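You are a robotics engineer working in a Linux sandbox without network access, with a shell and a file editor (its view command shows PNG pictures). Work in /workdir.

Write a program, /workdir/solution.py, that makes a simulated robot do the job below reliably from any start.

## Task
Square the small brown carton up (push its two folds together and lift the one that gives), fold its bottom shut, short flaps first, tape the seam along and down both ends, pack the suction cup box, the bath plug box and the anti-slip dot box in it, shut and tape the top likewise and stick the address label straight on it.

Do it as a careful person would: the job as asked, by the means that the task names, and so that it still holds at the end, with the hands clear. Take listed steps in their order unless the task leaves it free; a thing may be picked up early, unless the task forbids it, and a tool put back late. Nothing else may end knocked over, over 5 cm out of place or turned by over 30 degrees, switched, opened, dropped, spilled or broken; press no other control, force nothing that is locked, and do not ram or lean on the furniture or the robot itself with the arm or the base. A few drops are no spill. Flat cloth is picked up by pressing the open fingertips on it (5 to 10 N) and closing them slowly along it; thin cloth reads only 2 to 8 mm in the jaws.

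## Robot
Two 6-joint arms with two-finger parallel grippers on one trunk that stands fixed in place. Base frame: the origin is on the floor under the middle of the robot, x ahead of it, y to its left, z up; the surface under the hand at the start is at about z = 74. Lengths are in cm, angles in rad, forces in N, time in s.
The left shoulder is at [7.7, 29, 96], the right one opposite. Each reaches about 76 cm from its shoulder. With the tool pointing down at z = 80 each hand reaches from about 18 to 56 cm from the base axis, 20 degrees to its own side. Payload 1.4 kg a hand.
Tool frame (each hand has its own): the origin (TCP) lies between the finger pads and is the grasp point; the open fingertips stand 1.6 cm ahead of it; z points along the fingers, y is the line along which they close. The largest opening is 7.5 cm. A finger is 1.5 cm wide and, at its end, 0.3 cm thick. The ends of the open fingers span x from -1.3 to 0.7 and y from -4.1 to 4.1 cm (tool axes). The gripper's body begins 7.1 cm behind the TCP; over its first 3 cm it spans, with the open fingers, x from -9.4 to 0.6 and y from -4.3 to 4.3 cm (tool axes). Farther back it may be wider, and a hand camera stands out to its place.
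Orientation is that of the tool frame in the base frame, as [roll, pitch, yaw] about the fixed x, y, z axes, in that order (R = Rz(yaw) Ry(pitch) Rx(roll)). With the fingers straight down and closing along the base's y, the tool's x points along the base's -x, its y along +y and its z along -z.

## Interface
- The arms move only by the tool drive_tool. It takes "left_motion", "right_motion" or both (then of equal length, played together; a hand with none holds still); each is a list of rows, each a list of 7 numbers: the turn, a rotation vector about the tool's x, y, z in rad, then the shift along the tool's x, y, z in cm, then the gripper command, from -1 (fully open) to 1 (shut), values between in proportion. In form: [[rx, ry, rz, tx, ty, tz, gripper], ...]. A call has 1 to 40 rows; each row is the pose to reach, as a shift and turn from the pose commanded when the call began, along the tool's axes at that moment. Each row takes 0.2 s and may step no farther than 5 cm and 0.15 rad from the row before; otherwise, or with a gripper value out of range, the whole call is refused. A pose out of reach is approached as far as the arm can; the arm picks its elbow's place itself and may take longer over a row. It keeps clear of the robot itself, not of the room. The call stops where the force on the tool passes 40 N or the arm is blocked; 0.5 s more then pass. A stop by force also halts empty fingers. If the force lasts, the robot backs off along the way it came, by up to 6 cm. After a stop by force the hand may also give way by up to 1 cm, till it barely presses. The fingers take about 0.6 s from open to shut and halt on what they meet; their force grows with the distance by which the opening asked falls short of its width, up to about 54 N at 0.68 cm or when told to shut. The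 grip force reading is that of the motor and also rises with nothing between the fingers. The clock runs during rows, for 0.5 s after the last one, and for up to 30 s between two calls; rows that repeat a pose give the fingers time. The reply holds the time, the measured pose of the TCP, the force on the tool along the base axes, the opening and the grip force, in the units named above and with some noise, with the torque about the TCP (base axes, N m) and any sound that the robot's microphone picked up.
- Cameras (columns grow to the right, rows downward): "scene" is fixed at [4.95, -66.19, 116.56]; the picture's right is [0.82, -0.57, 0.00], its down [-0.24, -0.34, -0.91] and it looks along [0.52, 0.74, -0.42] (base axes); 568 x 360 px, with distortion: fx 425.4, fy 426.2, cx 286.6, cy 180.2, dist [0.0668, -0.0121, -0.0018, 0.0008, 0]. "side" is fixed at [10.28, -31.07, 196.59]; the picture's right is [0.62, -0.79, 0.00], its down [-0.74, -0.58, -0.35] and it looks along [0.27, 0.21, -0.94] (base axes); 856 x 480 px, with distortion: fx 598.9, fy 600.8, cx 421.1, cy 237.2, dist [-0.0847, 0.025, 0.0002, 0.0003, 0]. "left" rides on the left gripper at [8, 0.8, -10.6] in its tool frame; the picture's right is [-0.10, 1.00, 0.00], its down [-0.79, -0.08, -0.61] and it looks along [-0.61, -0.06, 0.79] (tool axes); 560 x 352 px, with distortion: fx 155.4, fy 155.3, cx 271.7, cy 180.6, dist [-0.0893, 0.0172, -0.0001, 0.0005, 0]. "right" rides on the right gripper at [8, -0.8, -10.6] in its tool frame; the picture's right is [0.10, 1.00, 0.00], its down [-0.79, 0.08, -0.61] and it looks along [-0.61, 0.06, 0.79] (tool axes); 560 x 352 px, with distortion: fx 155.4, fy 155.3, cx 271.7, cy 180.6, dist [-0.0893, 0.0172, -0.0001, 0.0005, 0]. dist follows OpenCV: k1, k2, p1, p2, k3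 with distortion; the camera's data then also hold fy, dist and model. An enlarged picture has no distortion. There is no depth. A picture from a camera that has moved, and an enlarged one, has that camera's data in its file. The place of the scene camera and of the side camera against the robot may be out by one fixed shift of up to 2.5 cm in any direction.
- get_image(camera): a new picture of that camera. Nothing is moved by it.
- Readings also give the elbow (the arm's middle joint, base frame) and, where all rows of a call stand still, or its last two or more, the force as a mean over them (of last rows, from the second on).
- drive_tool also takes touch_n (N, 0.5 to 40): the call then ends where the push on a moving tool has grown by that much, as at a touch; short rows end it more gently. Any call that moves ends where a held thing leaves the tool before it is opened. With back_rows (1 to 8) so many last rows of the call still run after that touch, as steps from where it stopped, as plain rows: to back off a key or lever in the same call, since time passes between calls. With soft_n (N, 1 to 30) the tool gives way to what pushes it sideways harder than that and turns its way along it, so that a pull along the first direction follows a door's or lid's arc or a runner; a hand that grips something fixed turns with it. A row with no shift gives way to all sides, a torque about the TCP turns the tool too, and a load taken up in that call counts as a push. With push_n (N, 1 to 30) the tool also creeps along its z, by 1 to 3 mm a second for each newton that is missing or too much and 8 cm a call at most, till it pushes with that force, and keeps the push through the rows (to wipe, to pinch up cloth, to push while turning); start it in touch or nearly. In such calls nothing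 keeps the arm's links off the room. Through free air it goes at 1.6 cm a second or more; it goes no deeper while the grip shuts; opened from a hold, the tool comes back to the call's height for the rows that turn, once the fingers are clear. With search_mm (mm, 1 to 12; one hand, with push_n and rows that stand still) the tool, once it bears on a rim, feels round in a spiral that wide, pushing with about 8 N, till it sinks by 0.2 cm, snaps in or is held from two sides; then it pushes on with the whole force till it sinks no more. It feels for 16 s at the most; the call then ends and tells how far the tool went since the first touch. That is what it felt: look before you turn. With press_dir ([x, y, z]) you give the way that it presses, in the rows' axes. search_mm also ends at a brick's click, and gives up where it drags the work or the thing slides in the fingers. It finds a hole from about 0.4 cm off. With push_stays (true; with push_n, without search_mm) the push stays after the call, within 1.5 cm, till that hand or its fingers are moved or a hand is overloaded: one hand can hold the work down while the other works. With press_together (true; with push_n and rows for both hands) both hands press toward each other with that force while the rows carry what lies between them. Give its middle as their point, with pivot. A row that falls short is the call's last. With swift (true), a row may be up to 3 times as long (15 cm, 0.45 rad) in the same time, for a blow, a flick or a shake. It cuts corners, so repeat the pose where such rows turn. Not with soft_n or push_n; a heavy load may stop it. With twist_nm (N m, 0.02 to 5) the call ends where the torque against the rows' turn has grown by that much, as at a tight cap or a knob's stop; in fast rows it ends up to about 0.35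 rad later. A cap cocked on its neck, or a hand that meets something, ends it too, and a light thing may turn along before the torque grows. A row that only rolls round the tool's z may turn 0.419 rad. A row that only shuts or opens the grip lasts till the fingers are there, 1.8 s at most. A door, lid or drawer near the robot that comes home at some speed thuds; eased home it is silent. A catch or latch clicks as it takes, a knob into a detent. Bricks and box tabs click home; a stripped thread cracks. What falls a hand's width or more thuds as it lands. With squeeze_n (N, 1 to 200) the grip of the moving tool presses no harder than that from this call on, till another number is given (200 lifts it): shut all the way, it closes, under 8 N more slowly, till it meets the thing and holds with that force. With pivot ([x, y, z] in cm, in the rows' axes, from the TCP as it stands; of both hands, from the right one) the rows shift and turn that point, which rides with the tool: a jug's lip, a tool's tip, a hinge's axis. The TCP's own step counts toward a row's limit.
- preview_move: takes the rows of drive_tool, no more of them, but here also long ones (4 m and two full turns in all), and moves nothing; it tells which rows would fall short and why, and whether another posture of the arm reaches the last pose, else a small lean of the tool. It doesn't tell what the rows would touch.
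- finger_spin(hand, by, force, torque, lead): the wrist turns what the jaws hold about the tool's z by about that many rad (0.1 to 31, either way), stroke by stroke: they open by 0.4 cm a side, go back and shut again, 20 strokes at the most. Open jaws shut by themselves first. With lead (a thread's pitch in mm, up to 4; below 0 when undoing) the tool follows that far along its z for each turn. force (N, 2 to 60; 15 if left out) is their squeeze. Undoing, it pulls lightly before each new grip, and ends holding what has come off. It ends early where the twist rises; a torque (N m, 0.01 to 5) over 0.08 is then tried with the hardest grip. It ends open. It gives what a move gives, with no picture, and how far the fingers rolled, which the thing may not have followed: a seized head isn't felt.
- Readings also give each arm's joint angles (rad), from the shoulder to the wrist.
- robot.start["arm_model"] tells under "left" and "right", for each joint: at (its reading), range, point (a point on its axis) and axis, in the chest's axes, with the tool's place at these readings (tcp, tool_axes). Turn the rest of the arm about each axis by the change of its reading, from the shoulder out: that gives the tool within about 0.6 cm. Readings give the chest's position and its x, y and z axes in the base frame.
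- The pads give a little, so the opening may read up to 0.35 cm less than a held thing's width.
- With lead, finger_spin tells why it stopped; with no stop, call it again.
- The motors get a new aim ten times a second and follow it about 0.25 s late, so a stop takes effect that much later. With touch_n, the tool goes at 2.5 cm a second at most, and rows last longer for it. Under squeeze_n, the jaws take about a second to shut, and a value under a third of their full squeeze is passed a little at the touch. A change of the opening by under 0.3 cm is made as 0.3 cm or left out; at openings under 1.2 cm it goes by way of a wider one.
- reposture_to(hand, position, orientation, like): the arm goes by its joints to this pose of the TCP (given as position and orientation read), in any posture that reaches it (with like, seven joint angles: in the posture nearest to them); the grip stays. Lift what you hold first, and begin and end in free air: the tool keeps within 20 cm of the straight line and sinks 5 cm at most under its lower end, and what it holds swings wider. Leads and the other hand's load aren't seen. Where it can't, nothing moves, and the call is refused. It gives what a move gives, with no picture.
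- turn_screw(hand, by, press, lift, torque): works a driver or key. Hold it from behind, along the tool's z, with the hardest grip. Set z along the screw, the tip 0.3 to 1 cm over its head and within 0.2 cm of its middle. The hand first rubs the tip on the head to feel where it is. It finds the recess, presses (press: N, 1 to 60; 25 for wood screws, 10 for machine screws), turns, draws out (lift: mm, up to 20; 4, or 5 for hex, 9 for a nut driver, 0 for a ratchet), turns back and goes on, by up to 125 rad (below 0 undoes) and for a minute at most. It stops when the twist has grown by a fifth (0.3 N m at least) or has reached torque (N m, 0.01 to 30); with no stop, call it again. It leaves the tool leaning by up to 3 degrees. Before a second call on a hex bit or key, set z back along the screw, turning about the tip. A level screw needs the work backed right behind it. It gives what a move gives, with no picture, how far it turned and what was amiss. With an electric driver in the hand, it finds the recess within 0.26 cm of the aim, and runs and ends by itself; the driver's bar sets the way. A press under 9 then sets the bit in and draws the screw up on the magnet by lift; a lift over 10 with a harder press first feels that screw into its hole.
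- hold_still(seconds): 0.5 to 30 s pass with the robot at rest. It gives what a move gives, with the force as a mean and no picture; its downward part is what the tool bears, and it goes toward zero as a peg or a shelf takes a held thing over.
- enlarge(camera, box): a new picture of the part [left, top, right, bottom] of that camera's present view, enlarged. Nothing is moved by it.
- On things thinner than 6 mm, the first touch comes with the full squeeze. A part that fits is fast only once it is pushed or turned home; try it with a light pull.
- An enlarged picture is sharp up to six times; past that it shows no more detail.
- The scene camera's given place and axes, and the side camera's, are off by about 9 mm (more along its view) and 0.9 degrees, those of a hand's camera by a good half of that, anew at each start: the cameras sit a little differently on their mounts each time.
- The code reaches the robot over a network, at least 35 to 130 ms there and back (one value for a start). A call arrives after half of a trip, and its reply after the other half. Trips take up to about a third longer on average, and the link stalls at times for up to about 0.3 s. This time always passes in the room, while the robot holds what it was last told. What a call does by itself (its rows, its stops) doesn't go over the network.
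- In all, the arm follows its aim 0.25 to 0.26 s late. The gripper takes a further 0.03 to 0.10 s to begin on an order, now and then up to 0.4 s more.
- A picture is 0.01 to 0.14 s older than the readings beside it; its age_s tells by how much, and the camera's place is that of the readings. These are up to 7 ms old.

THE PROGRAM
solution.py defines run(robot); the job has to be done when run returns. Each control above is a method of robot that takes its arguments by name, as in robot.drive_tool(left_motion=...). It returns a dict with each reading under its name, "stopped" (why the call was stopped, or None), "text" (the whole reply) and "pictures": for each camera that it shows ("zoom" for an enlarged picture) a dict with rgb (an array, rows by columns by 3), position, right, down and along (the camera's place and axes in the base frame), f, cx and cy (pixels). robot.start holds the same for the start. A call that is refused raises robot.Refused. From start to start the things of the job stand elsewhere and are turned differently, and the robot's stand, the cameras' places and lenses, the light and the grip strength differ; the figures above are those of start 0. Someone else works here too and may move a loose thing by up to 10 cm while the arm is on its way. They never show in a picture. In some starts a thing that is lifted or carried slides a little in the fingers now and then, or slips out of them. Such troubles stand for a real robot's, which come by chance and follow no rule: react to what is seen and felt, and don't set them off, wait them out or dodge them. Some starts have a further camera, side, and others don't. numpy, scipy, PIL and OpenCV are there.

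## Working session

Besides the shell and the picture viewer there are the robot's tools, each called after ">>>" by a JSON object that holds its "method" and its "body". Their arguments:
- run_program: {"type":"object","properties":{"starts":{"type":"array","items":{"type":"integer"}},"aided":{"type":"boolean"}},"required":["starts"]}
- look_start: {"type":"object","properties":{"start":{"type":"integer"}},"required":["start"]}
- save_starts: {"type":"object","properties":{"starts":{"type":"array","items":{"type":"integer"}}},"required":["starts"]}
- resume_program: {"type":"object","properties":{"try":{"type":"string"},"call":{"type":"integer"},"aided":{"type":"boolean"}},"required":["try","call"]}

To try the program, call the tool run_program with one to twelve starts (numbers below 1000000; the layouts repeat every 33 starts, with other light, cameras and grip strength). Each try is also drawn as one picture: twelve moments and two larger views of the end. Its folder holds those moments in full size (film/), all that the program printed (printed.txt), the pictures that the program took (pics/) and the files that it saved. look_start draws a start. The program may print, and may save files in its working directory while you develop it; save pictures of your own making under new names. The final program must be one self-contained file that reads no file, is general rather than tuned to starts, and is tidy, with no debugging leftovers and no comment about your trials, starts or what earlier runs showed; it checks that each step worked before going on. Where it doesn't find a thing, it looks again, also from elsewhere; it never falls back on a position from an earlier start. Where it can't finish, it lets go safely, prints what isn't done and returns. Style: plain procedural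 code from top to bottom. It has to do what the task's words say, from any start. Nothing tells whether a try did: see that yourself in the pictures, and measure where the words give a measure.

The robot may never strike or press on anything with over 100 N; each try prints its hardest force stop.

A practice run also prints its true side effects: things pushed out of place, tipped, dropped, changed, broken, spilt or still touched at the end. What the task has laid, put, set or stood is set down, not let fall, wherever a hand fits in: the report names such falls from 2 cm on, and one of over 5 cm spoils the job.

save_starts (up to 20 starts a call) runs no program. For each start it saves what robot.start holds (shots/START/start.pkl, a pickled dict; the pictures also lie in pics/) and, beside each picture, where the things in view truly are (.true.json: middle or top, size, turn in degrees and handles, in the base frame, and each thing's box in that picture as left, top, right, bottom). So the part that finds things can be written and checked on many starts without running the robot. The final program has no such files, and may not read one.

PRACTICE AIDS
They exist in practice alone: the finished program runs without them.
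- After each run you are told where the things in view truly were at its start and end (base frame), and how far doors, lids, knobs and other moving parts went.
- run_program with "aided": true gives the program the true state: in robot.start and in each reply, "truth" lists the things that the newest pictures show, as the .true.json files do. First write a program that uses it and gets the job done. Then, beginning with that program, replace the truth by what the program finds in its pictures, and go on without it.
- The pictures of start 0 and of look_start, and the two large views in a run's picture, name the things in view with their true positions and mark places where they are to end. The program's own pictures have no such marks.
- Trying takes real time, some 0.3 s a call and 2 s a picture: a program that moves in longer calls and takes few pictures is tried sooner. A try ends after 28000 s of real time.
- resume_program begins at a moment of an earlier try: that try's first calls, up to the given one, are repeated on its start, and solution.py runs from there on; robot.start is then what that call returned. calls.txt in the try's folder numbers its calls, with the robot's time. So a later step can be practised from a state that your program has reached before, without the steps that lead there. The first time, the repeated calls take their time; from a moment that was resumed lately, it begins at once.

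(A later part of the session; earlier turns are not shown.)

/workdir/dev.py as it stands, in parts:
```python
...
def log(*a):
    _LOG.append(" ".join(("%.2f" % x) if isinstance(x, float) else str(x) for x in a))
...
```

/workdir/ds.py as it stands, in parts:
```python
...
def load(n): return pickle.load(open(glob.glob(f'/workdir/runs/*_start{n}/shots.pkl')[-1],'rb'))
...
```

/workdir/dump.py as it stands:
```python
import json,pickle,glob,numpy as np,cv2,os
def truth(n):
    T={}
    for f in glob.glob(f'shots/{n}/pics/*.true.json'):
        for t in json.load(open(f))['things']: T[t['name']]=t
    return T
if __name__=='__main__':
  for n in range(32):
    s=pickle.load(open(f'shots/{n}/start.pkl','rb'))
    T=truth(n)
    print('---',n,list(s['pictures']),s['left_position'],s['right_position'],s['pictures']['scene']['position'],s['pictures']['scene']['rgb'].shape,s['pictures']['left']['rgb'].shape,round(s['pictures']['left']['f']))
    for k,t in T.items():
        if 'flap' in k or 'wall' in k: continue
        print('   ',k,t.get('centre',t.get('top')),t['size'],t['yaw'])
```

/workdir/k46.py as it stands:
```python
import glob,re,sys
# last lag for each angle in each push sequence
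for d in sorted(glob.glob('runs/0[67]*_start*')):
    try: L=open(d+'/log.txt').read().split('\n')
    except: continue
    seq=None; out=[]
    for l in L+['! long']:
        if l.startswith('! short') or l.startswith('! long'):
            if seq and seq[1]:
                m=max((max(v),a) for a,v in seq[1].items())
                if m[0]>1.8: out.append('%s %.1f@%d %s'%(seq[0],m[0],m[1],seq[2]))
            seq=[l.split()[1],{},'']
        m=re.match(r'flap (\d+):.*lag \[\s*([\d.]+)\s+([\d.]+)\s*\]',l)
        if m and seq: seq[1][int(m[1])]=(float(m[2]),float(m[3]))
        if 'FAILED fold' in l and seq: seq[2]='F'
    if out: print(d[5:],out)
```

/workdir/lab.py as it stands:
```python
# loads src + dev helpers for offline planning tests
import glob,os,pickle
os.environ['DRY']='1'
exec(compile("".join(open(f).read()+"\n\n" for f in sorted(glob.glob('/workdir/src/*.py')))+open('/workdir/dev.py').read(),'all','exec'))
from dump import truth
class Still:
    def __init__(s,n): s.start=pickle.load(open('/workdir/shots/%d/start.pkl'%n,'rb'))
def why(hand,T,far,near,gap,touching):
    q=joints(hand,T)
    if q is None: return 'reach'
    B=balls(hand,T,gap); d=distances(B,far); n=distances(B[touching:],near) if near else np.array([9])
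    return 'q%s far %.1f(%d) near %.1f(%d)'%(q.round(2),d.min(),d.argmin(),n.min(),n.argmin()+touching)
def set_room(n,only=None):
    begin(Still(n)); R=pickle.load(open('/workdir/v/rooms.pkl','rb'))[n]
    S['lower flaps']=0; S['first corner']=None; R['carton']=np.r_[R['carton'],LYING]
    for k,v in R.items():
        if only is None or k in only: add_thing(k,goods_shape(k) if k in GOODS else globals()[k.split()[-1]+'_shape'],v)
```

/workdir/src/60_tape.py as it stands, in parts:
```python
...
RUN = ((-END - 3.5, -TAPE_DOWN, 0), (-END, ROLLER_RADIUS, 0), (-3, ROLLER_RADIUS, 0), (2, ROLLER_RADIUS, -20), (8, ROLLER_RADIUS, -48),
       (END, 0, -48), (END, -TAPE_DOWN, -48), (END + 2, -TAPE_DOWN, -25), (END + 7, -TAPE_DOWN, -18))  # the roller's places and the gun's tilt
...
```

```bash
cd /workdir && ls runs/074_start251/log.txt && head -c 600 runs/074_start251/log.txt; grep -n "flap 1" runs/074_start251/log.txt | head -3;  grep -n "short" runs/074_start251/log.txt | head -3; cat l.py
```

```text
runs/074_start251/log.txt
! ==== 0 find the things t0 ck s0 call 0
#23 see carton [ 49.3 -18.7] [  5.   2.  -0.   0.  -0.   0. -90.] err [ 0.  -0.2] [0 0 0 0 0 0] s93 n1430 d0.24
#23 see gun [ 69.6 -54.5] [-6.] err [-0.  0.] [0] s78 n811 d0.30
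#23 see feeder [76.8  8.9] [-22.] err [ 0.1 -0.1] [0] s75 n888 d0.28
#23 see suction [56.4 15.2] [-7.] err [ 0.2 -0.1] [0] s86 n276 d0.26
#23 see bath pl [45.  24.3] [-9.] err [0.2 0.1] [-1] s69 n197 d0.27
#23 see anti-sl [57.8 26.2] [1.] err [0.2 0.1] [0] s88 n223 d0.28
! ==== 1 square the carton up t44 ck s1 call 23
! places 10 [ 48. -14.  40.] 1.1 [ 48. -14.  52.] 1.1
! squari31:  flap 15: 1 0 14 12 lag [0.4 0.5] F [6.2 4.8] [-0.3  0.2]
38:  flap 110: -2 8 126 88 lag [0.3 2. ] F [ 2. 11.] [-0.8  0.8]
39:  flap 110: -2 8 112 91 lag [0.3 1.9] F [ 2.2 13.9] [-0.6  0.6]
22:! ==== 2 fold the short bottom flaps t140 ck s2 call 55
30:! short 0.45 (-3.5, -1, 12, 0, 0) (-3.5, -1, 0, 40, 15)
139:   #226 drive_tool left hand out of reach, approached as far as the arm can: row 13 (row 13: the arm is stretched; short by 2.0 cm and 0.035 rad)
#!/usr/bin/env python3
# usage: l.py [RUNNO|-] [regex] [start] -> logs of all tries of a run
import sys,glob,os,re
a=sys.argv[1:]+[None]*3
n=max(int(os.path.basename(d).split('_')[0]) for d in glob.glob('/workdir/runs/*')) if a[0] in (None,'-') else int(a[0])
for d in sorted(glob.glob(f'/workdir/runs/{n:03d}_start{a[2] or "*"}'),key=lambda d:int(d.split('start')[-1])):
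    print('==',os.path.basename(d),'layout',int(d.split('start')[-1])%33)
    f=d+'/log.txt' if os.path.exists(d+'/log.txt') else d+'/printed.txt'
    for l in open(f):
        if not a[1] or re.search(a[1],l): print(re.sub(r'\[ ','[',re.sub(' +',' ',l)).strip()[:230])
```

```bash
cd /workdir && sed -i "s/re.match(r'flap/re.match(r' *flap/" k46.py && python k46.py
```

```text
070_start148 ['long 4.0@48 F', 'long 4.4@60 F', 'long 5.1@60 F']
071_start169 ['long 3.0@96 ']
071_start172 ['long 7.9@96 F', 'long 7.6@84 F', 'long 6.9@96 ']
071_start177 ['long 9.8@94 F']
073_start217 ['long 6.0@60 F', 'long 7.4@72 F', 'long 10.4@96 F']
074_start232 ['long 2.7@96 F', 'long 4.1@96 ']
074_start233 ['long 2.5@96 ']
074_start251 ['short 4.6@130 ', 'long 8.0@96 F', 'long 8.4@96 F', 'long 8.7@96 F', 'long 10.5@94 F']
```

```bash
cd /workdir && export OMP_NUM_THREADS=1 && ./l.py 074 . 254 | grep -v "^flap" | cut -c1-200 | sed -n '/==== 6/,$p' | head -70; cat src/65_pack.py
```

```text
! ==== 6 pack the bath plug box t507 ck s6 call 239
#239 see bath pl [12.7 33.7] [-181.] err [-13. -12.8] [89] s0 n25 d2.00
#241 see bath pl [25.7 46.6] [-93.] err [-0. 0.1] [-3] s42 n36 d0.26
! places 20 [42. 12. 4.] 3.4 [46. 12. 4.] 3.3
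! pinch 0.3 right [0, 3.5, -15, 1] 15 [42.11 1.92 104.74]
#250 t557 pinched R p[42.6 -8.3 91.6] e[0.3 0.1 0.6] a1.0 F[1 0 -1] g0.3
#251 t562 set R p[36.4 8.5 90.9] e[-0.2 0. 0.6] a0.6 F[4 4 5] g0.3
wall 92 | 0 1 1 0 | [42.1 2. 79.3] yaw -256 tip 0
#256 see carton [42. 1.9] [104. 93. -0. 1. 2. 0. 0.] err [-0. -0.1] [0 0 -1 0 1 0] s88 n253 d0.10 [81, 47]
#260 see carton [42. 1.8] [104. 93. 0. 2. 1. -0. 0.] err [-0.1 -0.2] [0 0 0 0 1 0] s92 n184 d0.12 [83, 56]
! places 20 [42. 12. 4.] 3.4 [46. 12. 4.] 3.3
! pinch 5.3 left [0, 0, -15, 1] 0 [42. 12. 4.]
#268 t615 pinched L p[39.9 9.3 90.1] e[-0.1 0.1 -0. ] a0.3 F[0 0 2] g0.3
#269 t622 set L p[49.9 12.7 90.1] e[0.2 -0. -0.3] a0.2 F[-1 1 1] g0.3
wall 92 | 1 1 1 0 | [42.2 11.8 79.3] yaw 5 tip 1
#275 see carton [42.3 11.5] [5. 92. -1. 1. -1. 1. 0.] err [0.1 -0.3] [0 0 -2 0 -2 1] s84 n183 d0.12 [75, 31]
#280 see carton [42.3 11.5] [5. 92. 2. 1. -0. 1. 0.] err [0.1 -0.3] [0 0 1 0 -1 1] s92 n203 d0.12 [83, 40]
#284 see bath pl [25.4 46.6] [-85.] err [-0.3 0.1] [5] s51 n45 d0.18
#289 t655 gripped L p[29.6 50.4 82. ] e[5.5 1.6 6.4] a20.0 F[-3 5 29] g3.7
!! FAILED pack the bath plug box the fingers missed the bath plug box
#298 see carton [42.3 11.6] [5. 92. 2. 1. 1. 1. 0.] err [0. -0.2] [0 0 1 0 0 1] s90 n256 d0.11 [83, 55]
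#298 see bath pl [25.6 46.4] [-89.] err [-0.1 -0.1] [1] s68 n34 d0.18
#302 see bath pl [25.6 46.4] [-90.] err [-0.1 -0.1] [0] s39 n41 d0.17
#304 see bath pl [25.6 46.4] [-90.] err [-0.1 -0.1] [0] s34 n64 d0.15
#313 t702 gripped L p[29.3 50.1 82.1] e[4.8 1.4 6.5] a18.0 F[-2 6 30] g3.1
!! FAILED pack the bath plug box the fingers missed the bath plug box
#322 see carton [42.3 11.7] [5. 92. 2. 1. 1. 0. 0.] err [0. -0.2] [0 0 1 0 0 0] s91 n254 d0.11 [83, 54]
#331 t736 gripped L p[28.3 49. 82.6] e[3.8 -1.3 7. ] a17.3 F[0 3 29] g3.6
!! FAILED pack the bath plug box the fingers missed the bath plug box
#340 see carton [42.3 11.7] [5. 93. 2. 1. 1. 0. 0.] err [0. -0.2] [0 0 1 0 0 0] s91 n255 d0.11 [84, 54]
#349 t769 gripped L p[28.5 49.1 82.6] e[4.1 -1.1 7. ] a17.9 F[1 3 28] g2.8
!! FAILED pack the bath plug box the fingers missed the bath plug box
#358 see carton [42.3 11.7] [5. 93. 2. 1. 1. 0. 0.] err [0. -0.2] [0 0 1 0 0 0] s89 n256 d0.11 [82, 55]
! LEFT ['pack the bath plug box']
real time 1978 s, calls 358, sim 782 s
# ---------------------------------------------------------------- packing
# The short flaps swing deep into the carton's ends, so the highest box is pushed to the middle of the near wall, the others go along the far one.

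PACKING = {  # how far across and along the carton a box is laid, its turn, the hand's tilt toward the arm, and the grip's place and lean along the box
    "bath plug box": (4.2, 7.0, 0, 20, -3.0, 19), "suction cup box": (-1.6, 0.1, 15, 5, 0.3, 4), "anti-slip dot box": (3.9, -4.4, 0, 18, 4.5, 7)}


def packing_grip(name, sign):
    return box_grip(name, sign, *PACKING[name][4:], 0)


def far_side(C, hand):
    """The sign of the carton's x that leads away from an arm."""
    return np.sign(C[:3, 0] @ (C[:3, 3] - ARM_BASE[hand]))


def stowing(C, hand, name, way):
    """A box's foot on its way in: over the carton, inside it, over its place and there."""
    (across, along, yaw, tilt), out = PACKING[name][:4], far_side(C, hand)
    raised = GOODS[name][1][1] / 2 * sin(abs(tilt))
    steps = ((0, 0.7 * along, 19, 0), (0, 0.75 * along, 7, 0), (across, along, 4.8 - 3 * raised, tilt), (across, along, raised + 0.2, tilt))
    return [C @ frame(turn((0, -out, 0), tilt) @ turn(UP, way * (90 + out * yaw)), (out * x, way * y, z + 1.5 * CARD - HIGH / 2)) for x, y, z, tilt in steps]


def plan_stowing(C):
    """The room to spare for the hand that reaches best into the carton, that hand, and the end that its camera is to face."""
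    far, near, options = fixtures(), packed(carton_blocks(C, 90)), [(-9.0, None, 0)]
    for hand, way in [(hand, way) for hand, way in product(HANDS, (1, -1)) if S["first corner"] in (None, (far_side(C, hand), way))]:
        poses = [F @ packing_grip(name, 1) for name in PACKING for F in stowing(C, hand, name, way)]
        spare = min(margin(hand, T, far) for T in poses)
        options.append((min([spare] + [margin(hand, T, far, near, 5.0, FINGERS) + 1 for T in poses if spare > 0]), hand, way))
    return max(options)


def packing_hold(hand, name, place, far):
    """The room to spare for taking a box from a place into the carton, and the way round that gives it."""
    return max((grip_room(hand, name, place, packing_grip(name, sign), far), sign) for sign in (1, -1))


def fetch_box(robot, hand, name):
    """Take a box in the grip for packing, if need be after passing it nearer; gives the way round that it is held."""
    def liking(place):
        spare, out = packing_hold(hand, name, place, far)[0], place[:2] - ARM_BASE[hand][:2]
        if spare > 1:
            return 15 + spare
        return np.hypot(*(place - numbers_of(name))[:2]) > 4 and 7 - abs(np.hypot(*out) - 35) / 8 - abs(wrap(place[2] - yaw_of(out), 180)) / 45

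    for _ in range(4):
        far = around(name)
        spare, sign = packing_hold(hand, name, numbers_of(name), far)
        if spare > 0.5:
            take(robot, hand, name, packing_grip(name, sign))
            return sign
        pass_box(robot, name, liking)
    raise Failed("the %s does not lie right for the hand" % name)


def in_carton(name):
    return (np.abs(at(inv(carton()[0]), on_table(numbers_of(name))[:3, 3])[:2]) < (WIDE / 2, LONG / 2)).all()


def lower_box(robot, hand, poses):
    """Take a held box down to the carton's floor; gives the way back."""
    for allowance in (0.6, 0.9, 1.2):
        look(robot, "carton", free=[other(hand)])
        see_grip(robot, hand)
        *way_in, place = poses()
        move(robot, hand, *way_in, cm=1.5)
        settle(robot, hand, way_in[-1], 0.3)
        sag = S["aim"][hand][:3, 3] - way_in[-1][:3, 3]
        move(robot, hand, shifted(place, sag), bearing(hand, shifted(place, sag), -UP * 3), cm=1.0)
        log("  lowered", (S["pose"][hand] - place)[:3, 3]); boxes_state(robot)  #DEV
        if S["pose"][hand][2, 3] < place[2, 3] + allowance:
            move(robot, hand, shifted(place, sag))
            return [shifted(place, sag + UP * 5)] + way_in[1::-1]
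        move(robot, hand, *way_in[::-1], cm=1.5)
    raise Failed("the box does not reach the carton's floor")


def nudge_box(robot, hand, name, way):
    """Push the box that was just let go against the near wall with the shut fingers."""
    C, side, (_, wide, high) = carton()[0], far_side(carton()[0], hand), GOODS[name][1]
    R, out = turn(UP, -way * side * PACKING[name][2]) @ (stowing(C, hand, name, way)[-1] @ packing_grip(name, 1))[:3, :3], C[:3, 0] * side

    def tips(across, height):
        return tip_at(C[:3, 3] + out * across + C[:3, 1] * 0.5 * way + UP * (high + height + 1.5 * CARD - HIGH / 2), R)

    behind = (at(S["pose"][hand], TIP) - C[:3, 3]) @ out + wide / 2 + 1.5
    move(robot, hand, tips(0, 2), cm=1)
    settle(robot, hand, tips(behind, 1.5), 0.3)
    move(robot, hand, shifted(S["aim"][hand], -UP * 3.3), tips(wide + 0.4 - WIDE / 2, -1.8), cm=0.8)
    boxes_state(robot)  #DEV
    move(robot, hand, tips(0, -1), tips(0, 3), cm=1.5)


def pack_box(robot, name):
    look(robot, name, free=() if in_carton(name) else HANDS)
    if not in_carton(name):
        make_workable(robot, PACKING_NEEDS)
        _, hand, way = plan_stowing(carton()[0])
        sign = fetch_box(robot, hand, name)

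        def poses():
            return [F @ frame(turn(UP, 90 - 90 * sign)) @ grip_of(hand) for F in stowing(carton()[0], hand, name, way)]

        make_way(robot, hand, *poses())
        travel(robot, hand, poses()[0])
        way_out = lower_box(robot, hand, poses)
        release(robot, hand, GOODS[name][1][1] + 0.8)
        S["first corner"] = far_side(carton()[0], hand), way
        move(robot, hand, way_out[0], cm=1)
        set_grip(robot, hand, SHUT, 6, squeeze_n=8)
        if S["gap"][hand] > 1:
            set_grip(robot, hand, OPEN)
        elif PACKING[name][0] < 0:
            nudge_box(robot, hand, name, way)
        move(robot, hand, *way_out[1:], cm=2, squeeze_n=200)
        look(robot, name, free=())
        if not in_carton(name):
            raise Failed("the %s is not in the carton" % name)
    del S["things"][name]
    snap(robot, "in", cams=HANDS); boxes_state(robot)  #DEV
```

```bash
cd /workdir && export OMP_NUM_THREADS=1 && cat > k47.py <<'E'
# usage: k47.py RUN/START : when do the true things move
exec(open('/workdir/lab.py').read())
for a in sys.argv[1:]:
    r,s=a.split('/'); d='/workdir/runs/%03d_start%s'%(int(r),s)
    rec=pickle.load(open(d+'/rec.pkl','rb')); last={}; o=[]
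    for n,name,kw,r,a0 in rec:
        for t in r.get('truth',[]):
            k=t['name']
            if 'carton' in k or 'label' in k and 'feeder' not in k or 'box' in k or 'gun' in k: continue
            p=np.array(t.get('middle',t.get('top',[0,0,0])),float)
            if k in last and np.linalg.norm(p-last[k])>1: o.append((n,k,last[k].round().tolist(),p.round().tolist()))
            last[k]=p
    print(a,o)
E
python k47.py 74/254; python k47.py $(ls -d runs/07[0-4]_* | sed 's/runs.0//; s/_start/\//') | grep -v '\[\]$' | cut -c1-260; ls runs/074_start254/pics | grep -E "^(28[0-9]|29[0-9])" | grep png
```

```text
74/254 []
281_scene.png
282_right.png
283_side.png
287_scene.png
288_right.png
289_left.png
290_side.png
296_scene.png
297_right.png
298_left.png
299_side.png
```

```bash
cd /workdir && export OMP_NUM_THREADS=1 && python - <<'E'
import pickle,numpy as np
rec=pickle.load(open('runs/074_start254/rec.pkl','rb'))
for n,name,kw,r,a0 in rec:
    if n in (1,2,20,100,200,239,281,283,286,296,356):
        print(n,[(t['name'][:18],np.round(t.get('middle',t.get('top'))).tolist(),round(t.get('turn',t.get('turn_deg',0)))) for t in r.get('truth',[]) if 'carton' not in t['name'] and ('feed' in t['name'] or 'label' in t['name'] or 'bath' in t['name'])])
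E
./l.py 074 "see feeder|see bath|shift" 254 | head; python - <<'E'
from PIL import Image
a=Image.open('/workdir/runs/074_start254/pics/000_side.png'); b=Image.open('/workdir/runs/074_start254/pics/283_side.png')
c=Image.new('RGB',(a.width*2,a.height)); c.paste(a,(0,0)); c.paste(b,(a.width,0)); c.save('/workdir/v/t.jpg')
E
```

```text
== 074_start254 layout 23
#23 see feeder [37.2 39.8] [43.] err [-0. -0.2] [0] s78 n752 d0.27
#23 see bath pl [31.7 29.6] [74.] err [0. -0.] [0] s83 n215 d0.26
! shift bath plug box left ease 4.2 bonus 0.0 [32. 29. 75.] [26. 47. 270.]
! shift gun right ease 3.7 bonus -2.2 [82. -4. 393.] [62. -18. 65.] slide
#239 see bath pl [12.7 33.7] [-181.] err [-13. -12.8] [89] s0 n25 d2.00
#241 see bath pl [25.7 46.6] [-93.] err [-0. 0.1] [-3] s42 n36 d0.26
#284 see bath pl [25.4 46.6] [-85.] err [-0.3 0.1] [5] s51 n45 d0.18
#298 see bath pl [25.6 46.4] [-89.] err [-0.1 -0.1] [1] s68 n34 d0.18
#302 see bath pl [25.6 46.4] [-90.] err [-0.1 -0.1] [0] s39 n41 d0.17AttributeError: 'NoneType' object has no attribute 'rint'

The above exception was the direct cause of the following exception:

Traceback (most recent call last):
  File "<stdin>", line 5, in <module>
TypeError: loop of ufunc does not support argument 0 of type NoneType which has no callable rint method
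```

View /workdir/v/t.jpg

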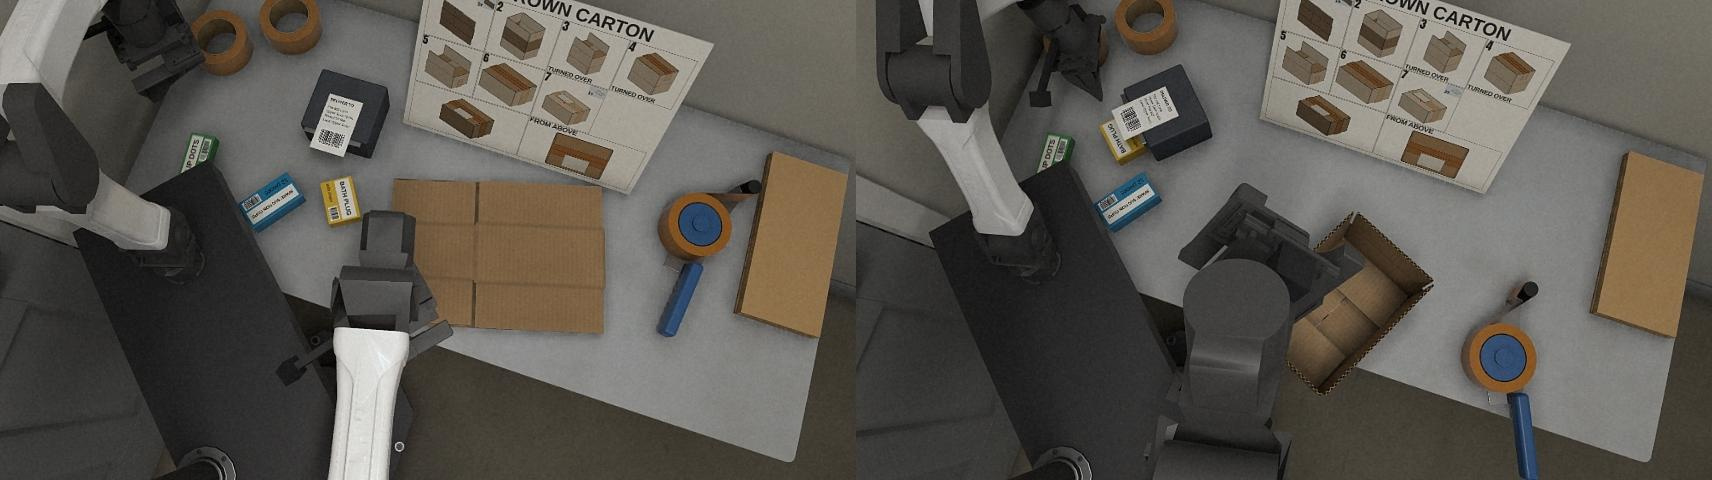

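```bash
cd /workdir && export OMP_NUM_THREADS=1 && sed -n 190,196p dev.py && cat > k47.py <<'E'
# usage: k47.py RUN/START : when do the true things move
import pickle,sys,numpy as np
for a in sys.argv[1:]:
    r,s=a.split('/'); d='/workdir/runs/%03d_start%s'%(int(r),s)
    try: rec=pickle.load(open(d+'/rec.pkl','rb'))
    except Exception: continue
    last={}; o=[]
    for n,name,kw,r,a0 in rec:
        for t in r.get('truth',[]):
            k=t['name']
            if 'carton' in k or ('label' in k and 'feeder' not in k) or 'box' in k or 'gun' in k or 'strip' in k: continue
            key=[x for x in t if 'middle' in x or 'top' in x or 'cent' in x][0]
            p=np.array(t[key],float)
            if k in last and np.linalg.norm(p-last[k])>1: o.append((n,round(r['time']),k[:14],last[k][:2].round().tolist(),p[:2].round().tolist()))
            last[k]=p
    print(a,o)
E
python k47.py $(ls -d runs/07[0-4]_* | sed 's/runs.0//; s/_start/\//') | grep -v '\[\]$' | cut -c1-260
```

```text
def true_place(robot, name):
    T = robot.truth
    if name == "carton": return true_numbers(robot)
    if name in GOODS and name in T: return vec(*T[name]["centre"][:2], T[name]["yaw"])
    if name == "gun" and "blue tape gun" in T: t = T["blue tape gun"]; return vec(*at(on_table((*t["centre"][:2], t["yaw"])), (3.6, .75, 0))[:2], t["yaw"])
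    if name == "feeder" and "address label" in T: t = T["address label"]; return vec(*t["centre"][:2], t["yaw"] + 90)
def plain_state():Traceback (most recent call last):
  File "/workdir/k47.py", line 14, in <module>
    if k in last and np.linalg.norm(p-last[k])>1: o.append((n,round(r['time']),k[:14],last[k][:2].round().tolist(),p[:2].round().tolist()))
                                                                    ~^^^^^^^^
KeyError: 'time'
```

```bash
cd /workdir && export OMP_NUM_THREADS=1 && sed -i "s/round(r\['time'\]),//; s/('label' in k and 'feeder' not in k)/('label' in k and t['centre'][2]>83.5)/" k47.py && python k47.py $(ls -d runs/07[0-4]_* | sed 's/runs.0//; s/_start/\//') | grep -v '\[\]$' | cut -c1-200
```

```text
70/135 [(37, 'spare tape rol', [77.0, 28.0], [70.0, 39.0]), (37, 'spare tape rol', [70.0, 39.0], [77.0, 28.0]), (38, 'spare tape rol', [77.0, 28.0], [70.0, 39.0]), (38, 'spare tape rol', [70.0, 39.0],
70/139 [(14, 'spare tape rol', [70.0, 29.0], [77.0, 17.0]), (14, 'spare tape rol', [77.0, 17.0], [70.0, 29.0]), (15, 'spare tape rol', [70.0, 29.0], [77.0, 17.0]), (15, 'spare tape rol', [77.0, 17.0],
70/142 [(14, 'spare tape rol', [79.0, 31.0], [71.0, 42.0]), (15, 'spare tape rol', [71.0, 42.0], [79.0, 31.0]), (15, 'spare tape rol', [79.0, 31.0], [71.0, 42.0]), (18, 'spare tape rol', [71.0, 42.0],
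70/145 [(14, 'spare tape rol', [66.0, 35.0], [73.0, 23.0]), (14, 'spare tape rol', [73.0, 23.0], [66.0, 35.0]), (15, 'spare tape rol', [66.0, 35.0], [73.0, 23.0]), (15, 'spare tape rol', [73.0, 23.0],
70/146 [(14, 'spare tape rol', [80.0, 19.0], [73.0, 31.0]), (15, 'spare tape rol', [73.0, 31.0], [80.0, 19.0]), (15, 'spare tape rol', [80.0, 19.0], [73.0, 31.0])]
70/147 [(14, 'spare tape rol', [67.0, 34.0], [58.0, 45.0]), (15, 'spare tape rol', [58.0, 45.0], [67.0, 34.0]), (15, 'spare tape rol', [67.0, 34.0], [58.0, 45.0]), (18, 'spare tape rol', [58.0, 45.0],
70/148 [(14, 'spare tape rol', [66.0, 42.0], [56.0, 52.0]), (15, 'spare tape rol', [56.0, 52.0], [66.0, 42.0]), (15, 'spare tape rol', [66.0, 42.0], [56.0, 52.0]), (56, 'spare tape rol', [56.0, 52.0],
70/149 [(14, 'spare tape rol', [75.0, 25.0], [67.0, 36.0]), (15, 'spare tape rol', [67.0, 36.0], [75.0, 25.0]), (15, 'spare tape rol', [75.0, 25.0], [67.0, 36.0]), (18, 'spare tape rol', [67.0, 36.0],
71/168 [(13, 'spare tape rol', [77.0, 28.0], [70.0, 39.0]), (14, 'spare tape rol', [70.0, 39.0], [77.0, 28.0]), (14, 'spare tape rol', [77.0, 28.0], [70.0, 39.0]), (32, 'spare tape rol', [70.0, 39.0],
71/169 [(17, 'spare tape rol', [66.0, 48.0], [74.0, 38.0]), (18, 'spare tape rol', [74.0, 38.0], [66.0, 48.0]), (18, 'spare tape rol', [66.0, 48.0], [74.0, 38.0]), (19, 'spare tape rol', [74.0, 38.0],
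71/171 [(13, 'spare tape rol', [66.0, 38.0], [57.0, 48.0]), (14, 'spare tape rol', [57.0, 48.0], [66.0, 38.0]), (14, 'spare tape rol', [66.0, 38.0], [57.0, 48.0]), (63, 'spare tape rol', [57.0, 48.0],
71/172 [(14, 'spare tape rol', [70.0, 29.0], [77.0, 17.0]), (15, 'spare tape rol', [77.0, 17.0], [70.0, 29.0]), (15, 'spare tape rol', [70.0, 29.0], [77.0, 17.0]), (18, 'spare tape rol', [77.0, 17.0],
71/173 [(13, 'spare tape rol', [75.0, 28.0], [68.0, 40.0]), (14, 'spare tape rol', [68.0, 40.0], [75.0, 28.0]), (14, 'spare tape rol', [75.0, 28.0], [68.0, 40.0]), (50, 'spare tape rol', [68.0, 40.0],
71/177 [(12, 'spare tape rol', [63.0, 33.0], [54.0, 43.0]), (13, 'spare tape rol', [54.0, 43.0], [63.0, 33.0]), (13, 'spare tape rol', [63.0, 33.0], [54.0, 43.0]), (14, 'spare tape rol', [54.0, 43.0],
71/179 [(13, 'spare tape rol', [80.0, 19.0], [73.0, 31.0]), (14, 'spare tape rol', [73.0, 31.0], [80.0, 19.0]), (14, 'spare tape rol', [80.0, 19.0], [73.0, 31.0]), (258, 'spare tape rol', [73.0, 31.0]
71/183 [(40, 'spare tape rol', [69.0, 40.0], [60.0, 50.0]), (47, 'spare tape rol', [60.0, 50.0], [69.0, 40.0]), (51, 'spare tape rol', [69.0, 40.0], [60.0, 50.0]), (51, 'spare tape rol', [60.0, 50.0],
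73/209 [(14, 'spare tape rol', [87.0, -1.0], [85.0, -15.0]), (15, 'spare tape rol', [85.0, -15.0], [87.0, -1.0]), (15, 'spare tape rol', [87.0, -1.0], [85.0, -15.0]), (43, 'spare tape rol', [85.0, -15
73/212 [(14, 'spare tape rol', [80.0, 19.0], [73.0, 31.0]), (15, 'spare tape rol', [73.0, 31.0], [80.0, 19.0]), (15, 'spare tape rol', [80.0, 19.0], [73.0, 31.0]), (214, 'spare tape rol', [73.0, 31.0]
73/217 [(14, 'spare tape rol', [62.0, 36.0], [69.0, 25.0]), (14, 'spare tape rol', [69.0, 25.0], [62.0, 36.0]), (15, 'spare tape rol', [62.0, 36.0], [69.0, 25.0]), (15, 'spare tape rol', [69.0, 25.0],
73/219 [(13, 'spare tape rol', [70.0, 37.0], [61.0, 47.0]), (14, 'spare tape rol', [61.0, 47.0], [70.0, 37.0]), (14, 'spare tape rol', [70.0, 37.0], [61.0, 47.0]), (270, 'spare tape rol', [61.0, 47.0]
73/220 [(14, 'spare tape rol', [77.0, 26.0], [70.0, 38.0]), (15, 'spare tape rol', [70.0, 38.0], [77.0, 26.0]), (15, 'spare tape rol', [77.0, 26.0], [70.0, 38.0]), (18, 'spare tape rol', [70.0, 38.0],
73/222 [(13, 'spare tape rol', [79.0, 25.0], [72.0, 37.0]), (14, 'spare tape rol', [72.0, 37.0], [79.0, 25.0]), (14, 'spare tape rol', [79.0, 25.0], [72.0, 37.0]), (17, 'spare tape rol', [72.0, 37.0],
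73/223 [(18, 'spare tape rol', [68.0, 31.0], [59.0, 42.0]), (18, 'spare tape rol', [59.0, 42.0], [68.0, 31.0]), (19, 'spare tape rol', [68.0, 31.0], [59.0, 42.0]), (19, 'spare tape rol', [59.0, 42.0],
73/224 [(12, 'spare tape rol', [65.0, 35.0], [72.0, 23.0]), (13, 'spare tape rol', [72.0, 23.0], [65.0, 35.0]), (14, 'spare tape rol', [65.0, 35.0], [72.0, 23.0]), (15, 'spare tape rol', [72.0, 23.0],
73/225 [(13, 'spare tape rol', [68.0, 34.0], [60.0, 45.0]), (14, 'spare tape rol', [60.0, 45.0], [68.0, 34.0]), (14, 'spare tape rol', [68.0, 34.0], [60.0, 45.0]), (17, 'spare tape rol', [60.0, 45.0],
73/226 [(14, 'spare tape rol', [72.0, 35.0], [80.0, 24.0]), (15, 'spare tape rol', [80.0, 24.0], [72.0, 35.0]), (15, 'spare tape rol', [72.0, 35.0], [80.0, 24.0]), (300, 'spare tape rol', [80.0, 24.0]
73/228 [(14, 'spare tape rol', [75.0, 30.0], [66.0, 41.0]), (15, 'spare tape rol', [66.0, 41.0], [75.0, 30.0]), (15, 'spare tape rol', [75.0, 30.0], [66.0, 41.0]), (22, 'spare tape rol', [66.0, 41.0],
73/229 [(14, 'spare tape rol', [78.0, 23.0], [70.0, 34.0]), (15, 'spare tape rol', [70.0, 34.0], [78.0, 23.0]), (15, 'spare tape rol', [78.0, 23.0], [70.0, 34.0]), (18, 'spare tape rol', [70.0, 34.0],
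74/232 [(14, 'spare tape rol', [45.0, 64.0], [32.0, 67.0]), (15, 'spare tape rol', [32.0, 67.0], [45.0, 64.0]), (18, 'spare tape rol', [45.0, 64.0], [32.0, 67.0]), (18, 'spare tape rol', [32.0, 67.0],
74/233 [(13, 'spare tape rol', [50.0, 68.0], [37.0, 72.0]), (14, 'spare tape rol', [37.0, 72.0], [50.0, 68.0]), (14, 'spare tape rol', [50.0, 68.0], [37.0, 72.0]), (38, 'spare tape rol', [37.0, 72.0],
74/240 [(13, 'spare tape rol', [79.0, 42.0], [70.0, 52.0]), (14, 'spare tape rol', [70.0, 52.0], [79.0, 42.0]), (14, 'spare tape rol', [79.0, 42.0], [70.0, 52.0]), (17, 'spare tape rol', [70.0, 52.0],
74/245 [(14, 'spare tape rol', [73.0, 31.0], [80.0, 19.0]), (14, 'spare tape rol', [80.0, 19.0], [73.0, 31.0]), (15, 'spare tape rol', [73.0, 31.0], [80.0, 19.0]), (15, 'spare tape rol', [80.0, 19.0],
74/248 [(13, 'spare tape rol', [75.0, 25.0], [67.0, 36.0]), (14, 'spare tape rol', [67.0, 36.0], [75.0, 25.0]), (14, 'spare tape rol', [75.0, 25.0], [67.0, 36.0]), (17, 'spare tape rol', [67.0, 36.0],
74/251 [(14, 'spare tape rol', [87.0, 22.0], [79.0, 34.0]), (15, 'spare tape rol', [79.0, 34.0], [87.0, 22.0]), (15, 'spare tape rol', [87.0, 22.0], [79.0, 34.0])]
74/254 [(14, 'spare tape rol', [40.0, 65.0], [26.0, 68.0]), (15, 'spare tape rol', [26.0, 68.0], [40.0, 65.0]), (15, 'spare tape rol', [40.0, 65.0], [26.0, 68.0]), (46, 'spare tape rol', [26.0, 68.0],
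74/260 [(14, 'spare tape rol', [79.0, -8.0], [80.0, 6.0]), (15, 'spare tape rol', [80.0, 6.0], [79.0, -8.0]), (15, 'spare tape rol', [79.0, -8.0], [80.0, 6.0]), (18, 'spare tape rol', [80.0, 6.0], [79
```

```bash
cd /workdir && export OMP_NUM_THREADS=1 && cat > k47.py <<'E'
# usage: k47.py RUN/START : when are things moved with no hand near
import pickle,sys,numpy as np,re
for a in sys.argv[1:]:
    r,s=a.split('/'); d='/workdir/runs/%03d_start%s'%(int(r),s)
    try: rec=pickle.load(open(d+'/rec.pkl','rb'))
    except Exception: continue
    steps=[(int(m[2]),int(m[1])) for m in re.finditer(r'==== (\d+) .* call (\d+)',open(d+'/log.txt').read())]
    last={}; o=[]; near={}
    for n,name,kw,r,a0 in rec:
        hs=[np.array(r[h+'_position']) for h in ('left','right') if h+'_position' in r]
        for k in last:
            if hs and min(np.linalg.norm(h-last[k]) for h in hs)<(18 if 'gun' in k else 7): near[k]=True
        for t in r.get('truth',[]):
            k=t['name']
            if 'carton' in k or 'roll' in k or 'strip' in k: continue
            p=np.array(t['centre'],float)
            if k in last and np.linalg.norm(p-last[k])>2 and not near.get(k) and abs(p[2]-last[k][2])<0.5: o.append('%s #%d s%d %.0fcm'%(k[:9],n,max(s for c,s in steps if c<=n),np.linalg.norm(p-last[k])))
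            last[k]=p; near[k]=bool(hs) and min(np.linalg.norm(h-p) for h in hs)<(18 if 'gun' in k else 7)
    print(a,o[:4])
E
python k47.py $(ls -d runs/07[0-4]_* | sed 's/runs.0//; s/_start/\//') | grep -v '\[\]$' | cut -c1-150
```

```text
70/139 ['bath plug #321 s7 6cm', 'bath plug #398 s8 2cm', 'suction c #451 s8 17cm', 'bath plug #451 s8 17cm']
70/142 ['address l #522 s14 39cm']
70/145 ['suction c #252 s6 3cm', 'suction c #253 s6 4cm']
70/147 ['suction c #372 s8 16cm', 'bath plug #372 s8 17cm']
70/148 ['suction c #397 s8 18cm', 'bath plug #397 s8 20cm', 'anti-slip #507 s10 2cm', 'bath plug #564 s10 2cm']
70/149 ['suction c #48 s1 3cm']
71/168 ['address l #519 s14 34cm']
71/169 ['bath plug #491 s11 3cm', 'address l #574 s14 42cm']
71/172 ['bath plug #44 s1 5cm', 'anti-slip #454 s10 4cm', 'suction c #474 s10 5cm', 'bath plug #474 s10 3cm']
71/173 ['address l #529 s14 31cm']
71/177 ['suction c #514 s10 4cm', 'bath plug #514 s10 3cm', 'anti-slip #514 s10 4cm', 'bath plug #561 s10 4cm']
71/183 ['suction c #252 s4 4cm']
73/217 ['suction c #47 s1 2cm', 'suction c #533 s10 4cm', 'bath plug #537 s10 10cm', 'suction c #554 s10 11cm']
73/220 ['address l #560 s14 25cm']
73/222 ['anti-slip #368 s8 7cm']
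73/226 ['suction c #61 s1 2cm']
74/232 ['anti-slip #33 s1 2cm', 'suction c #544 s10 10cm', 'bath plug #544 s10 7cm', 'anti-slip #544 s10 4cm']
74/233 ['suction c #407 s10 16cm', 'bath plug #407 s10 11cm', 'anti-slip #407 s10 10cm', 'anti-slip #459 s11 2cm']
74/240 ['suction c #44 s1 3cm', 'address l #487 s14 48cm']
74/245 ['suction c #326 s7 3cm']
74/248 ['suction c #44 s1 3cm', 'address l #508 s14 31cm']
74/254 ['address l #75 s1 8cm', 'label fee #75 s1 6cm']
```

```bash
cd /workdir && cat src/60_tape.py
```

```text
# ---------------------------------------------------------------- taping
# The gun's foot: origin under the middle of the roll as it lies, x toward the nose, z along the roll's axis.

ROLLER, ROLLER_RADIUS = vec(10.55, -5.86, 2.9), 1.15
TAPE_DOWN = 5.0  # the tape goes so far down the ends
END = LONG / 2 + CARD + ROLLER_RADIUS
RUN = ((-END - 3.5, -TAPE_DOWN, 0), (-END, ROLLER_RADIUS, 0), (-3, ROLLER_RADIUS, 0), (2, ROLLER_RADIUS, -20), (8, ROLLER_RADIUS, -48),
       (END, 0, -48), (END, -TAPE_DOWN, -48), (END + 2, -TAPE_DOWN, -25), (END + 7, -TAPE_DOWN, -18))  # the roller's places and the gun's tilt
CENTRE_OF_WEIGHT, GUN_WEIGHT, HANDLE_WIDE = vec(-1.5, -1, 2.9), 4.5, 2.1
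GUN_BALLS = np.array([(10.4, -5.6, z, 1.3) for z in (-1.4, 1.4)] + [(8, -4.3, z, 1.6) for z in (-1.2, 1.2)] + [(5.5, -3, 0, 2.7)]
                     + [(3.4 * cos(a), 3.4 * sin(a), z, 2.1) for a in range(0, 360, 45) for z in (-0.8, 0.8)]
                     + [(x, -2.8, 0, 1.8) for x in (-8, -11, -14, -17)]) + (0, 0, 2.9, 0)


def gun_shape(numbers):
    G = on_table(numbers, 2.9)
    roll = ring(shifted(G, UP * 0.12), 3.7, 5.35, 4.7, "tape") + ring(shifted(G, UP * 2.5), 0, 3.7, 0.1, "steel blue")
    handle = block(G @ frame(None, (-12.37, -2.7, 0)), (12.85, 1.85, 3), "steel blue")
    return roll + [handle, (*handle[:2], ""), block(G, (10, 10, 5.8)), block(G @ frame(None, (7, -3.8, 0)), (9.5, 6.5, 5.8))]


def gun_grip(way, lean, x=-8.0, height=2.4):
    """Tool pose on the gun's handle; the hand's camera is over the roll (way 1) or away from it (way -1)."""
    return tool((x, -2.8, height), (sin(lean), 0, -cos(lean)), (way, 0, 0))


WORKING_GRIP = gun_grip(1, 10)
GUN_LOAD = outline("gun", inv(WORKING_GRIP))


def shift_gun(robot, places):
    grips = [("right", gun_grip(way, lean, x, height), (x + 8.5) / 3 - abs(lean - 15) / 60)
             for way, lean, (x, height) in product((1, -1), range(-20, 71, 5), ((-8.5, 2.4), (-13, 3.3), (-14.5, 3.3), (-16, 3.3)))]
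    shift(robot, "gun", [option for option in grips if handle_room(option[1]) > 0.3], places)


def handle_room(grip):
    """How far the open fingers of a grip stay from the gun's roll."""
    fingers = FINGER_BALLS.copy()
    fingers[:, 1] = (fingers[:, 1] + 3) * FINGER_SIDES
    points = at(grip, fingers[:, :3])
    return (np.maximum(np.linalg.norm(points[:, :2], axis=1) - 5.4, points[:, 2] - 5.5) - fingers[:, 3]).min()


def gun_fits(place, far):
    """How far the lying gun stays from other things and within the table's edges."""
    return min(distances(outline("gun", on_table(place)), far).min(), over_table(place) - 4.3)


def handy_places(step):
    """Places on a grid where the gun can be taken in the grip for taping, with a liking each."""
    far, beside_it, lying, places = around("gun"), room("gun", "table"), numbers_of("gun"), []
    for x, y in product(np.arange(6, 66, step), np.arange(-66, 0, step)):
        from_carton = np.hypot(*(numbers_of("carton")[:2] - (x, y)))
        for place in [vec(x, y, yaw) for yaw in np.arange(-90, 151, step / 0.3) if from_carton > 20 and over_table((x, y, 0)) > 5.5]:
            if grip_room("right", "gun", place, WORKING_GRIP, far) > 0.9 and gun_fits(place, beside_it) > 1.2:
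                way = np.linalg.norm(vec(*(place - lying)[:2], wrap(place[2] - lying[2]) / 5))
                places.append((place, min(gun_fits(place, beside_it), 4.0) / 2 + min(from_carton, 32) / 6 - way / 20))
    return places


def fetch_gun(robot):
    """Take the gun in the grip for taping; if it lies wrong for that, move it on the table first."""
    look(robot, "gun")
    for _ in range(3):
        if grip_room("right", "gun", numbers_of("gun"), WORKING_GRIP, around("gun")) > 0.3:
            return take(robot, "right", "gun", WORKING_GRIP)
        places = handy_places(3)
        shift_gun(robot, places if len(places) > 100 else handy_places(1.5))
    raise Failed("the gun does not lie right for the hand")


def return_gun(robot):
    """Lay the gun back where it was at first."""
    look(robot, "gun")
    far, home = room("gun", "table"), S["gun's place"]
    for _ in range(3):
        off = numbers_of("gun") - home
        if np.hypot(*off[:2]) < 2.5 and abs(wrap(off[2])) < 14:
            return
        offs = [vec(*off) for off in product((0, -1, 1), (0, -1, 1), (0, -8, 8))]
        shift_gun(robot, [(home + off, min(2.0, gun_fits(home + off, far)) - np.linalg.norm(off / vec(1, 1, 8)) / 3) for off in offs])
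    raise Failed("the gun is not back in its place")


def seam_frame(C):
    """Origin in the middle of the shut flaps, x along the seam to the left, z up."""
    along = C[:3, 1] * np.sign(C[1, 1])
    return frame(turn(UP, yaw_of(along)), at(C, (0, 0, (HIGH + CARD) / 2)))


def rolling(B, along, height, tilt):
    """The gun with its roller's axis at a place in the seam's frame; tilt 0 has the nose down, more has it forward."""
    x, y = vec(sin(tilt), 0, -cos(tilt)), vec(-cos(tilt), 0, -sin(tilt))
    R = np.column_stack([x, y, cross(x, y)])
    return B @ frame(R, vec(along, 0, height) - R @ ROLLER)


def straddle(B, hold, height):
    along, lean, sign = hold
    return B @ tool((along, 0, height), (-sin(lean), 0, -cos(lean)), (sign, 0, 0), TIP)


def plan_straddle(B, near):
    """The worth and the hold of the best way for the left hand to keep both flaps shut while the tape is begun."""
    far, options = fixtures("gun"), [(-9.0, None)]
    gun = balls("right", rolling(B, 0, ROLLER_RADIUS, 0) @ WORKING_GRIP, 2.2, GUN_LOAD)
    for hold in product((6, 8), range(0, 51, 10), (1, -1)):
        spare = min(margin("left", straddle(B, hold, 7), far, near, 7.5), margin("left", straddle(B, hold, 0), far, None, 5))
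        if spare > 0:
            options.append((min(spare, 1.5, between(gun, balls("left", straddle(B, hold, 0), 5)) / 2) - hold[1] / 100, hold))
    return max(options)


def taping_room(C, theta):
    """The room to spare for both hands while a seam is taped."""
    B, far, near = seam_frame(C), fixtures("gun"), packed(carton_blocks(C, theta, [90] * 4))
    spare = min(margin("right", rolling(B, *key) @ WORKING_GRIP, far, None, 2.2, load=GUN_LOAD) for key in RUN)
    return spare if spare < 0 else min(spare, plan_straddle(B, near)[0], plan_beside(B, near)[0])


def beside(B, hold, height):
    """The left hand's two fingertips on the far flap, clear of the gun's lane."""
    along, out, sign, splay, lean = hold
    return B @ tool((along, -out, height), (-sin(lean), sin(splay) * cos(lean), -cos(splay) * cos(lean)), (0, sign, 0), TIP)


def plan_beside(B, near):
    """The room to spare and the hold beside the lane that keeps farthest from the gun's run and the room."""
    far, options = fixtures("gun"), []
    right = np.vstack([balls("right", rolling(B, *key) @ WORKING_GRIP, 2.2, GUN_LOAD) for key in RUN[2:]])
    for hold in [(along, out, sign, splay, lean) for along in (0, 3, 6) for out in (5, 6) for sign in (1, -1) for splay in (15, 30, 45) for lean in (0, 15, 30, 45)]:
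        T = beside(B, hold, 0)
        spare = margin("left", T, far, near, 0.0)
        if spare > 0.3:
            spare = min(spare + 0.5, margin("left", beside(B, hold, 4), far, near, 0.0) + 0.5, between(right, balls("left", T, 0.0)), 2.0)
            options.append((spare - hold[1] / 3 - (hold[3] + hold[4]) / 100, spare, hold))
    return max(options, default=(0, -9, None))[1:]


def hold_flaps(robot):
    """Press both long flaps shut with the left hand; gives its hold."""
    B = seam_frame(carton()[0])
    hold = plan_straddle(B, packed(carton_blocks(*carton(), [90] * 4)))[1]
    log("! straddle", hold, float(taping_room(*carton())))  #DEV
    if hold is None:
        raise Failed("the seam is out of reach")
    travel(robot, "left", straddle(B, hold, 7), OPEN)
    confirm(robot, "carton")
    B, sprung = seam_frame(carton()[0]), numbers_of("carton").copy()
    move(robot, "left", straddle(B, hold, 4), bearing("left", straddle(B, hold, 2.5), -UP * 8), cm=1)
    aside = B[:3, 1] * at(inv(B) @ S["pose"]["left"], TIP)[1]
    drive(robot, {"left": line(S["aim"]["left"], bearing("left", straddle(B, hold, 0), -UP * 15 - 2 * aside), least=8)}, {"left": gap_command(4.8)})
    log("  straddle at", at(inv(B) @ S["pose"]["left"], TIP))  #DEV
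    numbers_of("carton")[LONG_FLAPS] = 90
    look(robot, "carton", [carton_but(FLAPS.start + side, 45) for side in (FAR, NEAR)], free=())
    if numbers_of("carton")[LONG_FLAPS].min() < 70 or abs(at(inv(B) @ S["pose"]["left"], TIP)[2]) > 1.3:
        move(robot, "left", straddle(B, hold, 1), straddle(B, hold, 8))
        numbers_of("carton")[:] = sprung
        raise Failed("the long flaps do not shut")
    return hold


def run_gun(robot, hold):
    """Run the gun up the right end, along the seam and down the left end, while the left hand holds the carton.

    Tells by the sounds whether the tape came off in one piece."""
    r, B = ROLLER_RADIUS, seam_frame(carton()[0])
    S["B"] = B  #DEV
    second_hold = plan_beside(B, packed(carton_blocks(*carton(), [90] * 4)))[1]
    if second_hold is None:
        raise Failed("the seam is out of reach")

    def roll(*keys, cm=1.0):
        """Take the roller through places along and above the seam, each with a tilt and the forces there; gives where it has got to."""
        move(robot, "right", *[carrying("right", rolling(B, *key[:3]), B[:3, 0] * key[3] + UP * key[4], ROLLER) for key in keys], cm=cm, rad=0.08)
        gun_state(robot, keys[-1])  #DEV
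        return at(inv(B) @ S["pose"]["right"] @ inv(grip_of("right")), ROLLER)

    def tear_off(along, tilt):
        S["heard"].clear()
        for height in (6, 10, 14):
            roll((along, height, tilt, 0, 0), cm=2)
            if "snap" in S["heard"]:
                break

    def give_up(reason):
        roll((-END - 3.5, 0, 0, 0, 0))
        tear_off(-END - 3.5, 0)
        move(robot, "left", straddle(B, hold, 1), straddle(B, hold, 8))
        numbers_of("carton")[LONG_FLAPS] = 55
        raise Failed(reason)

    travel(robot, "right", carrying("right", rolling(B, *RUN[0])))
    see_grip(robot, "right")
    checkpoint(robot, "ready%d" % S["lower flaps"])  #DEV
    sag = np.clip(-TAPE_DOWN - roll((-END - 1, -TAPE_DOWN, 0, 0, 0))[2], -1, 1)
    S["heard"].clear()
    roll((-END, sag - TAPE_DOWN, 0, 7, 0))
    S["heard"] = [sound for sound in S["heard"] if sound == "rip"]
    sag = np.clip(-2.8 - roll((-END, -2.8, 0, 6.5, 0))[2], -1, 1.5)
    on_wall = roll((-END, sag - 1.2, 0, 6, 0), (-END, sag - 1, 0, 3, 0), cm=0.7)[0]
    if "rip" not in S["heard"] or on_wall > 2.2 - END:
        give_up("the tape does not catch")
    for pull in np.arange(0, 14, 0.7):
        along, _, height = roll((-END, sag - 0.4, 0, 2.8, pull))
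        if height > 0.6 * r and along > on_wall + 0.55 or height > 1.8 * r:
            break
    if roll((r + 0.7 - END, r, 0, 1 + pull / 2, -3), (3 - END, r, 0, 2, -7), (-3, r, 0, 2, -7))[0] < -8:
        give_up("the roller does not get over the edge")
    snap(robot, "top", at(B, (-8, 0, -3)), 14)  #DEV
    move(robot, "left", straddle(B, hold, 1), straddle(B, hold, 7))
    travel(robot, "left", beside(B, second_hold, 4), SHUT)
    move(robot, "left", beside(B, second_hold, 0), bearing("left", beside(B, second_hold, 0), -UP * 12), cm=1)
    roll((2, r, -20, 0, -7), (8, r, -48, 0, -7))
    roll((END - 2, r, -48, 0, -6), (END - 1, r, -48, 0, -4))
    for pull in range(12):
        if roll((END - 0.5, r, -48, pull, -4))[2] < 0.4:
            break
    move(robot, "left", bearing("left", beside(B, second_hold, 0), -UP * 15 + B[:3, 0] * 3))
    roll((END + 0.3, -0.8, -48, 0, 0), (END, -1.2, -48, -2, 0), (END, -2, -48, -6, -1), (END, -3.5, -48, -6, -1), cm=0.7)
    whole = "snap" not in S["heard"]
    for pull in range(12):
        if roll((END, -TAPE_DOWN, -48, -6, -pull), cm=0.7)[2] < 0.6 - TAPE_DOWN:
            break
    snap(robot, "down", at(B, (8, 0, 0)), 25)  #DEV
    roll((END + 0.5, -TAPE_DOWN, -48, 0, 0))
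    roll(*[(END + 0.8 + (tilt + 48) / 22, -TAPE_DOWN, tilt, 0, 0) for tilt in (-38, -28, -18)], (*RUN[-1], 0, 0))
    tear_off(END + 7, -10)
    move(robot, "left", beside(B, second_hold, 0), beside(B, second_hold, 4))
    return whole


def tape_seam(robot):
    whole = run_gun(robot, hold_flaps(robot))
    set_down(robot, "right", S["held"]["right"]["numbers"])
    look(robot, "carton", [carton_but(LONG_FLAPS, angles) for angles in ((55, 55), (90, 55), (55, 90))])
    lane = at(seam_frame(carton()[0]), [(x, y, 0.2) for x in range(-10, 11) for y in (-0.8, 0.8)])
    if not whole or numbers_of("carton")[LONG_FLAPS].min() < 75 or max(shows(robot, "tape", lane), default=1) < 0.5:
        raise Failed("the tape does not hold the seam")
```

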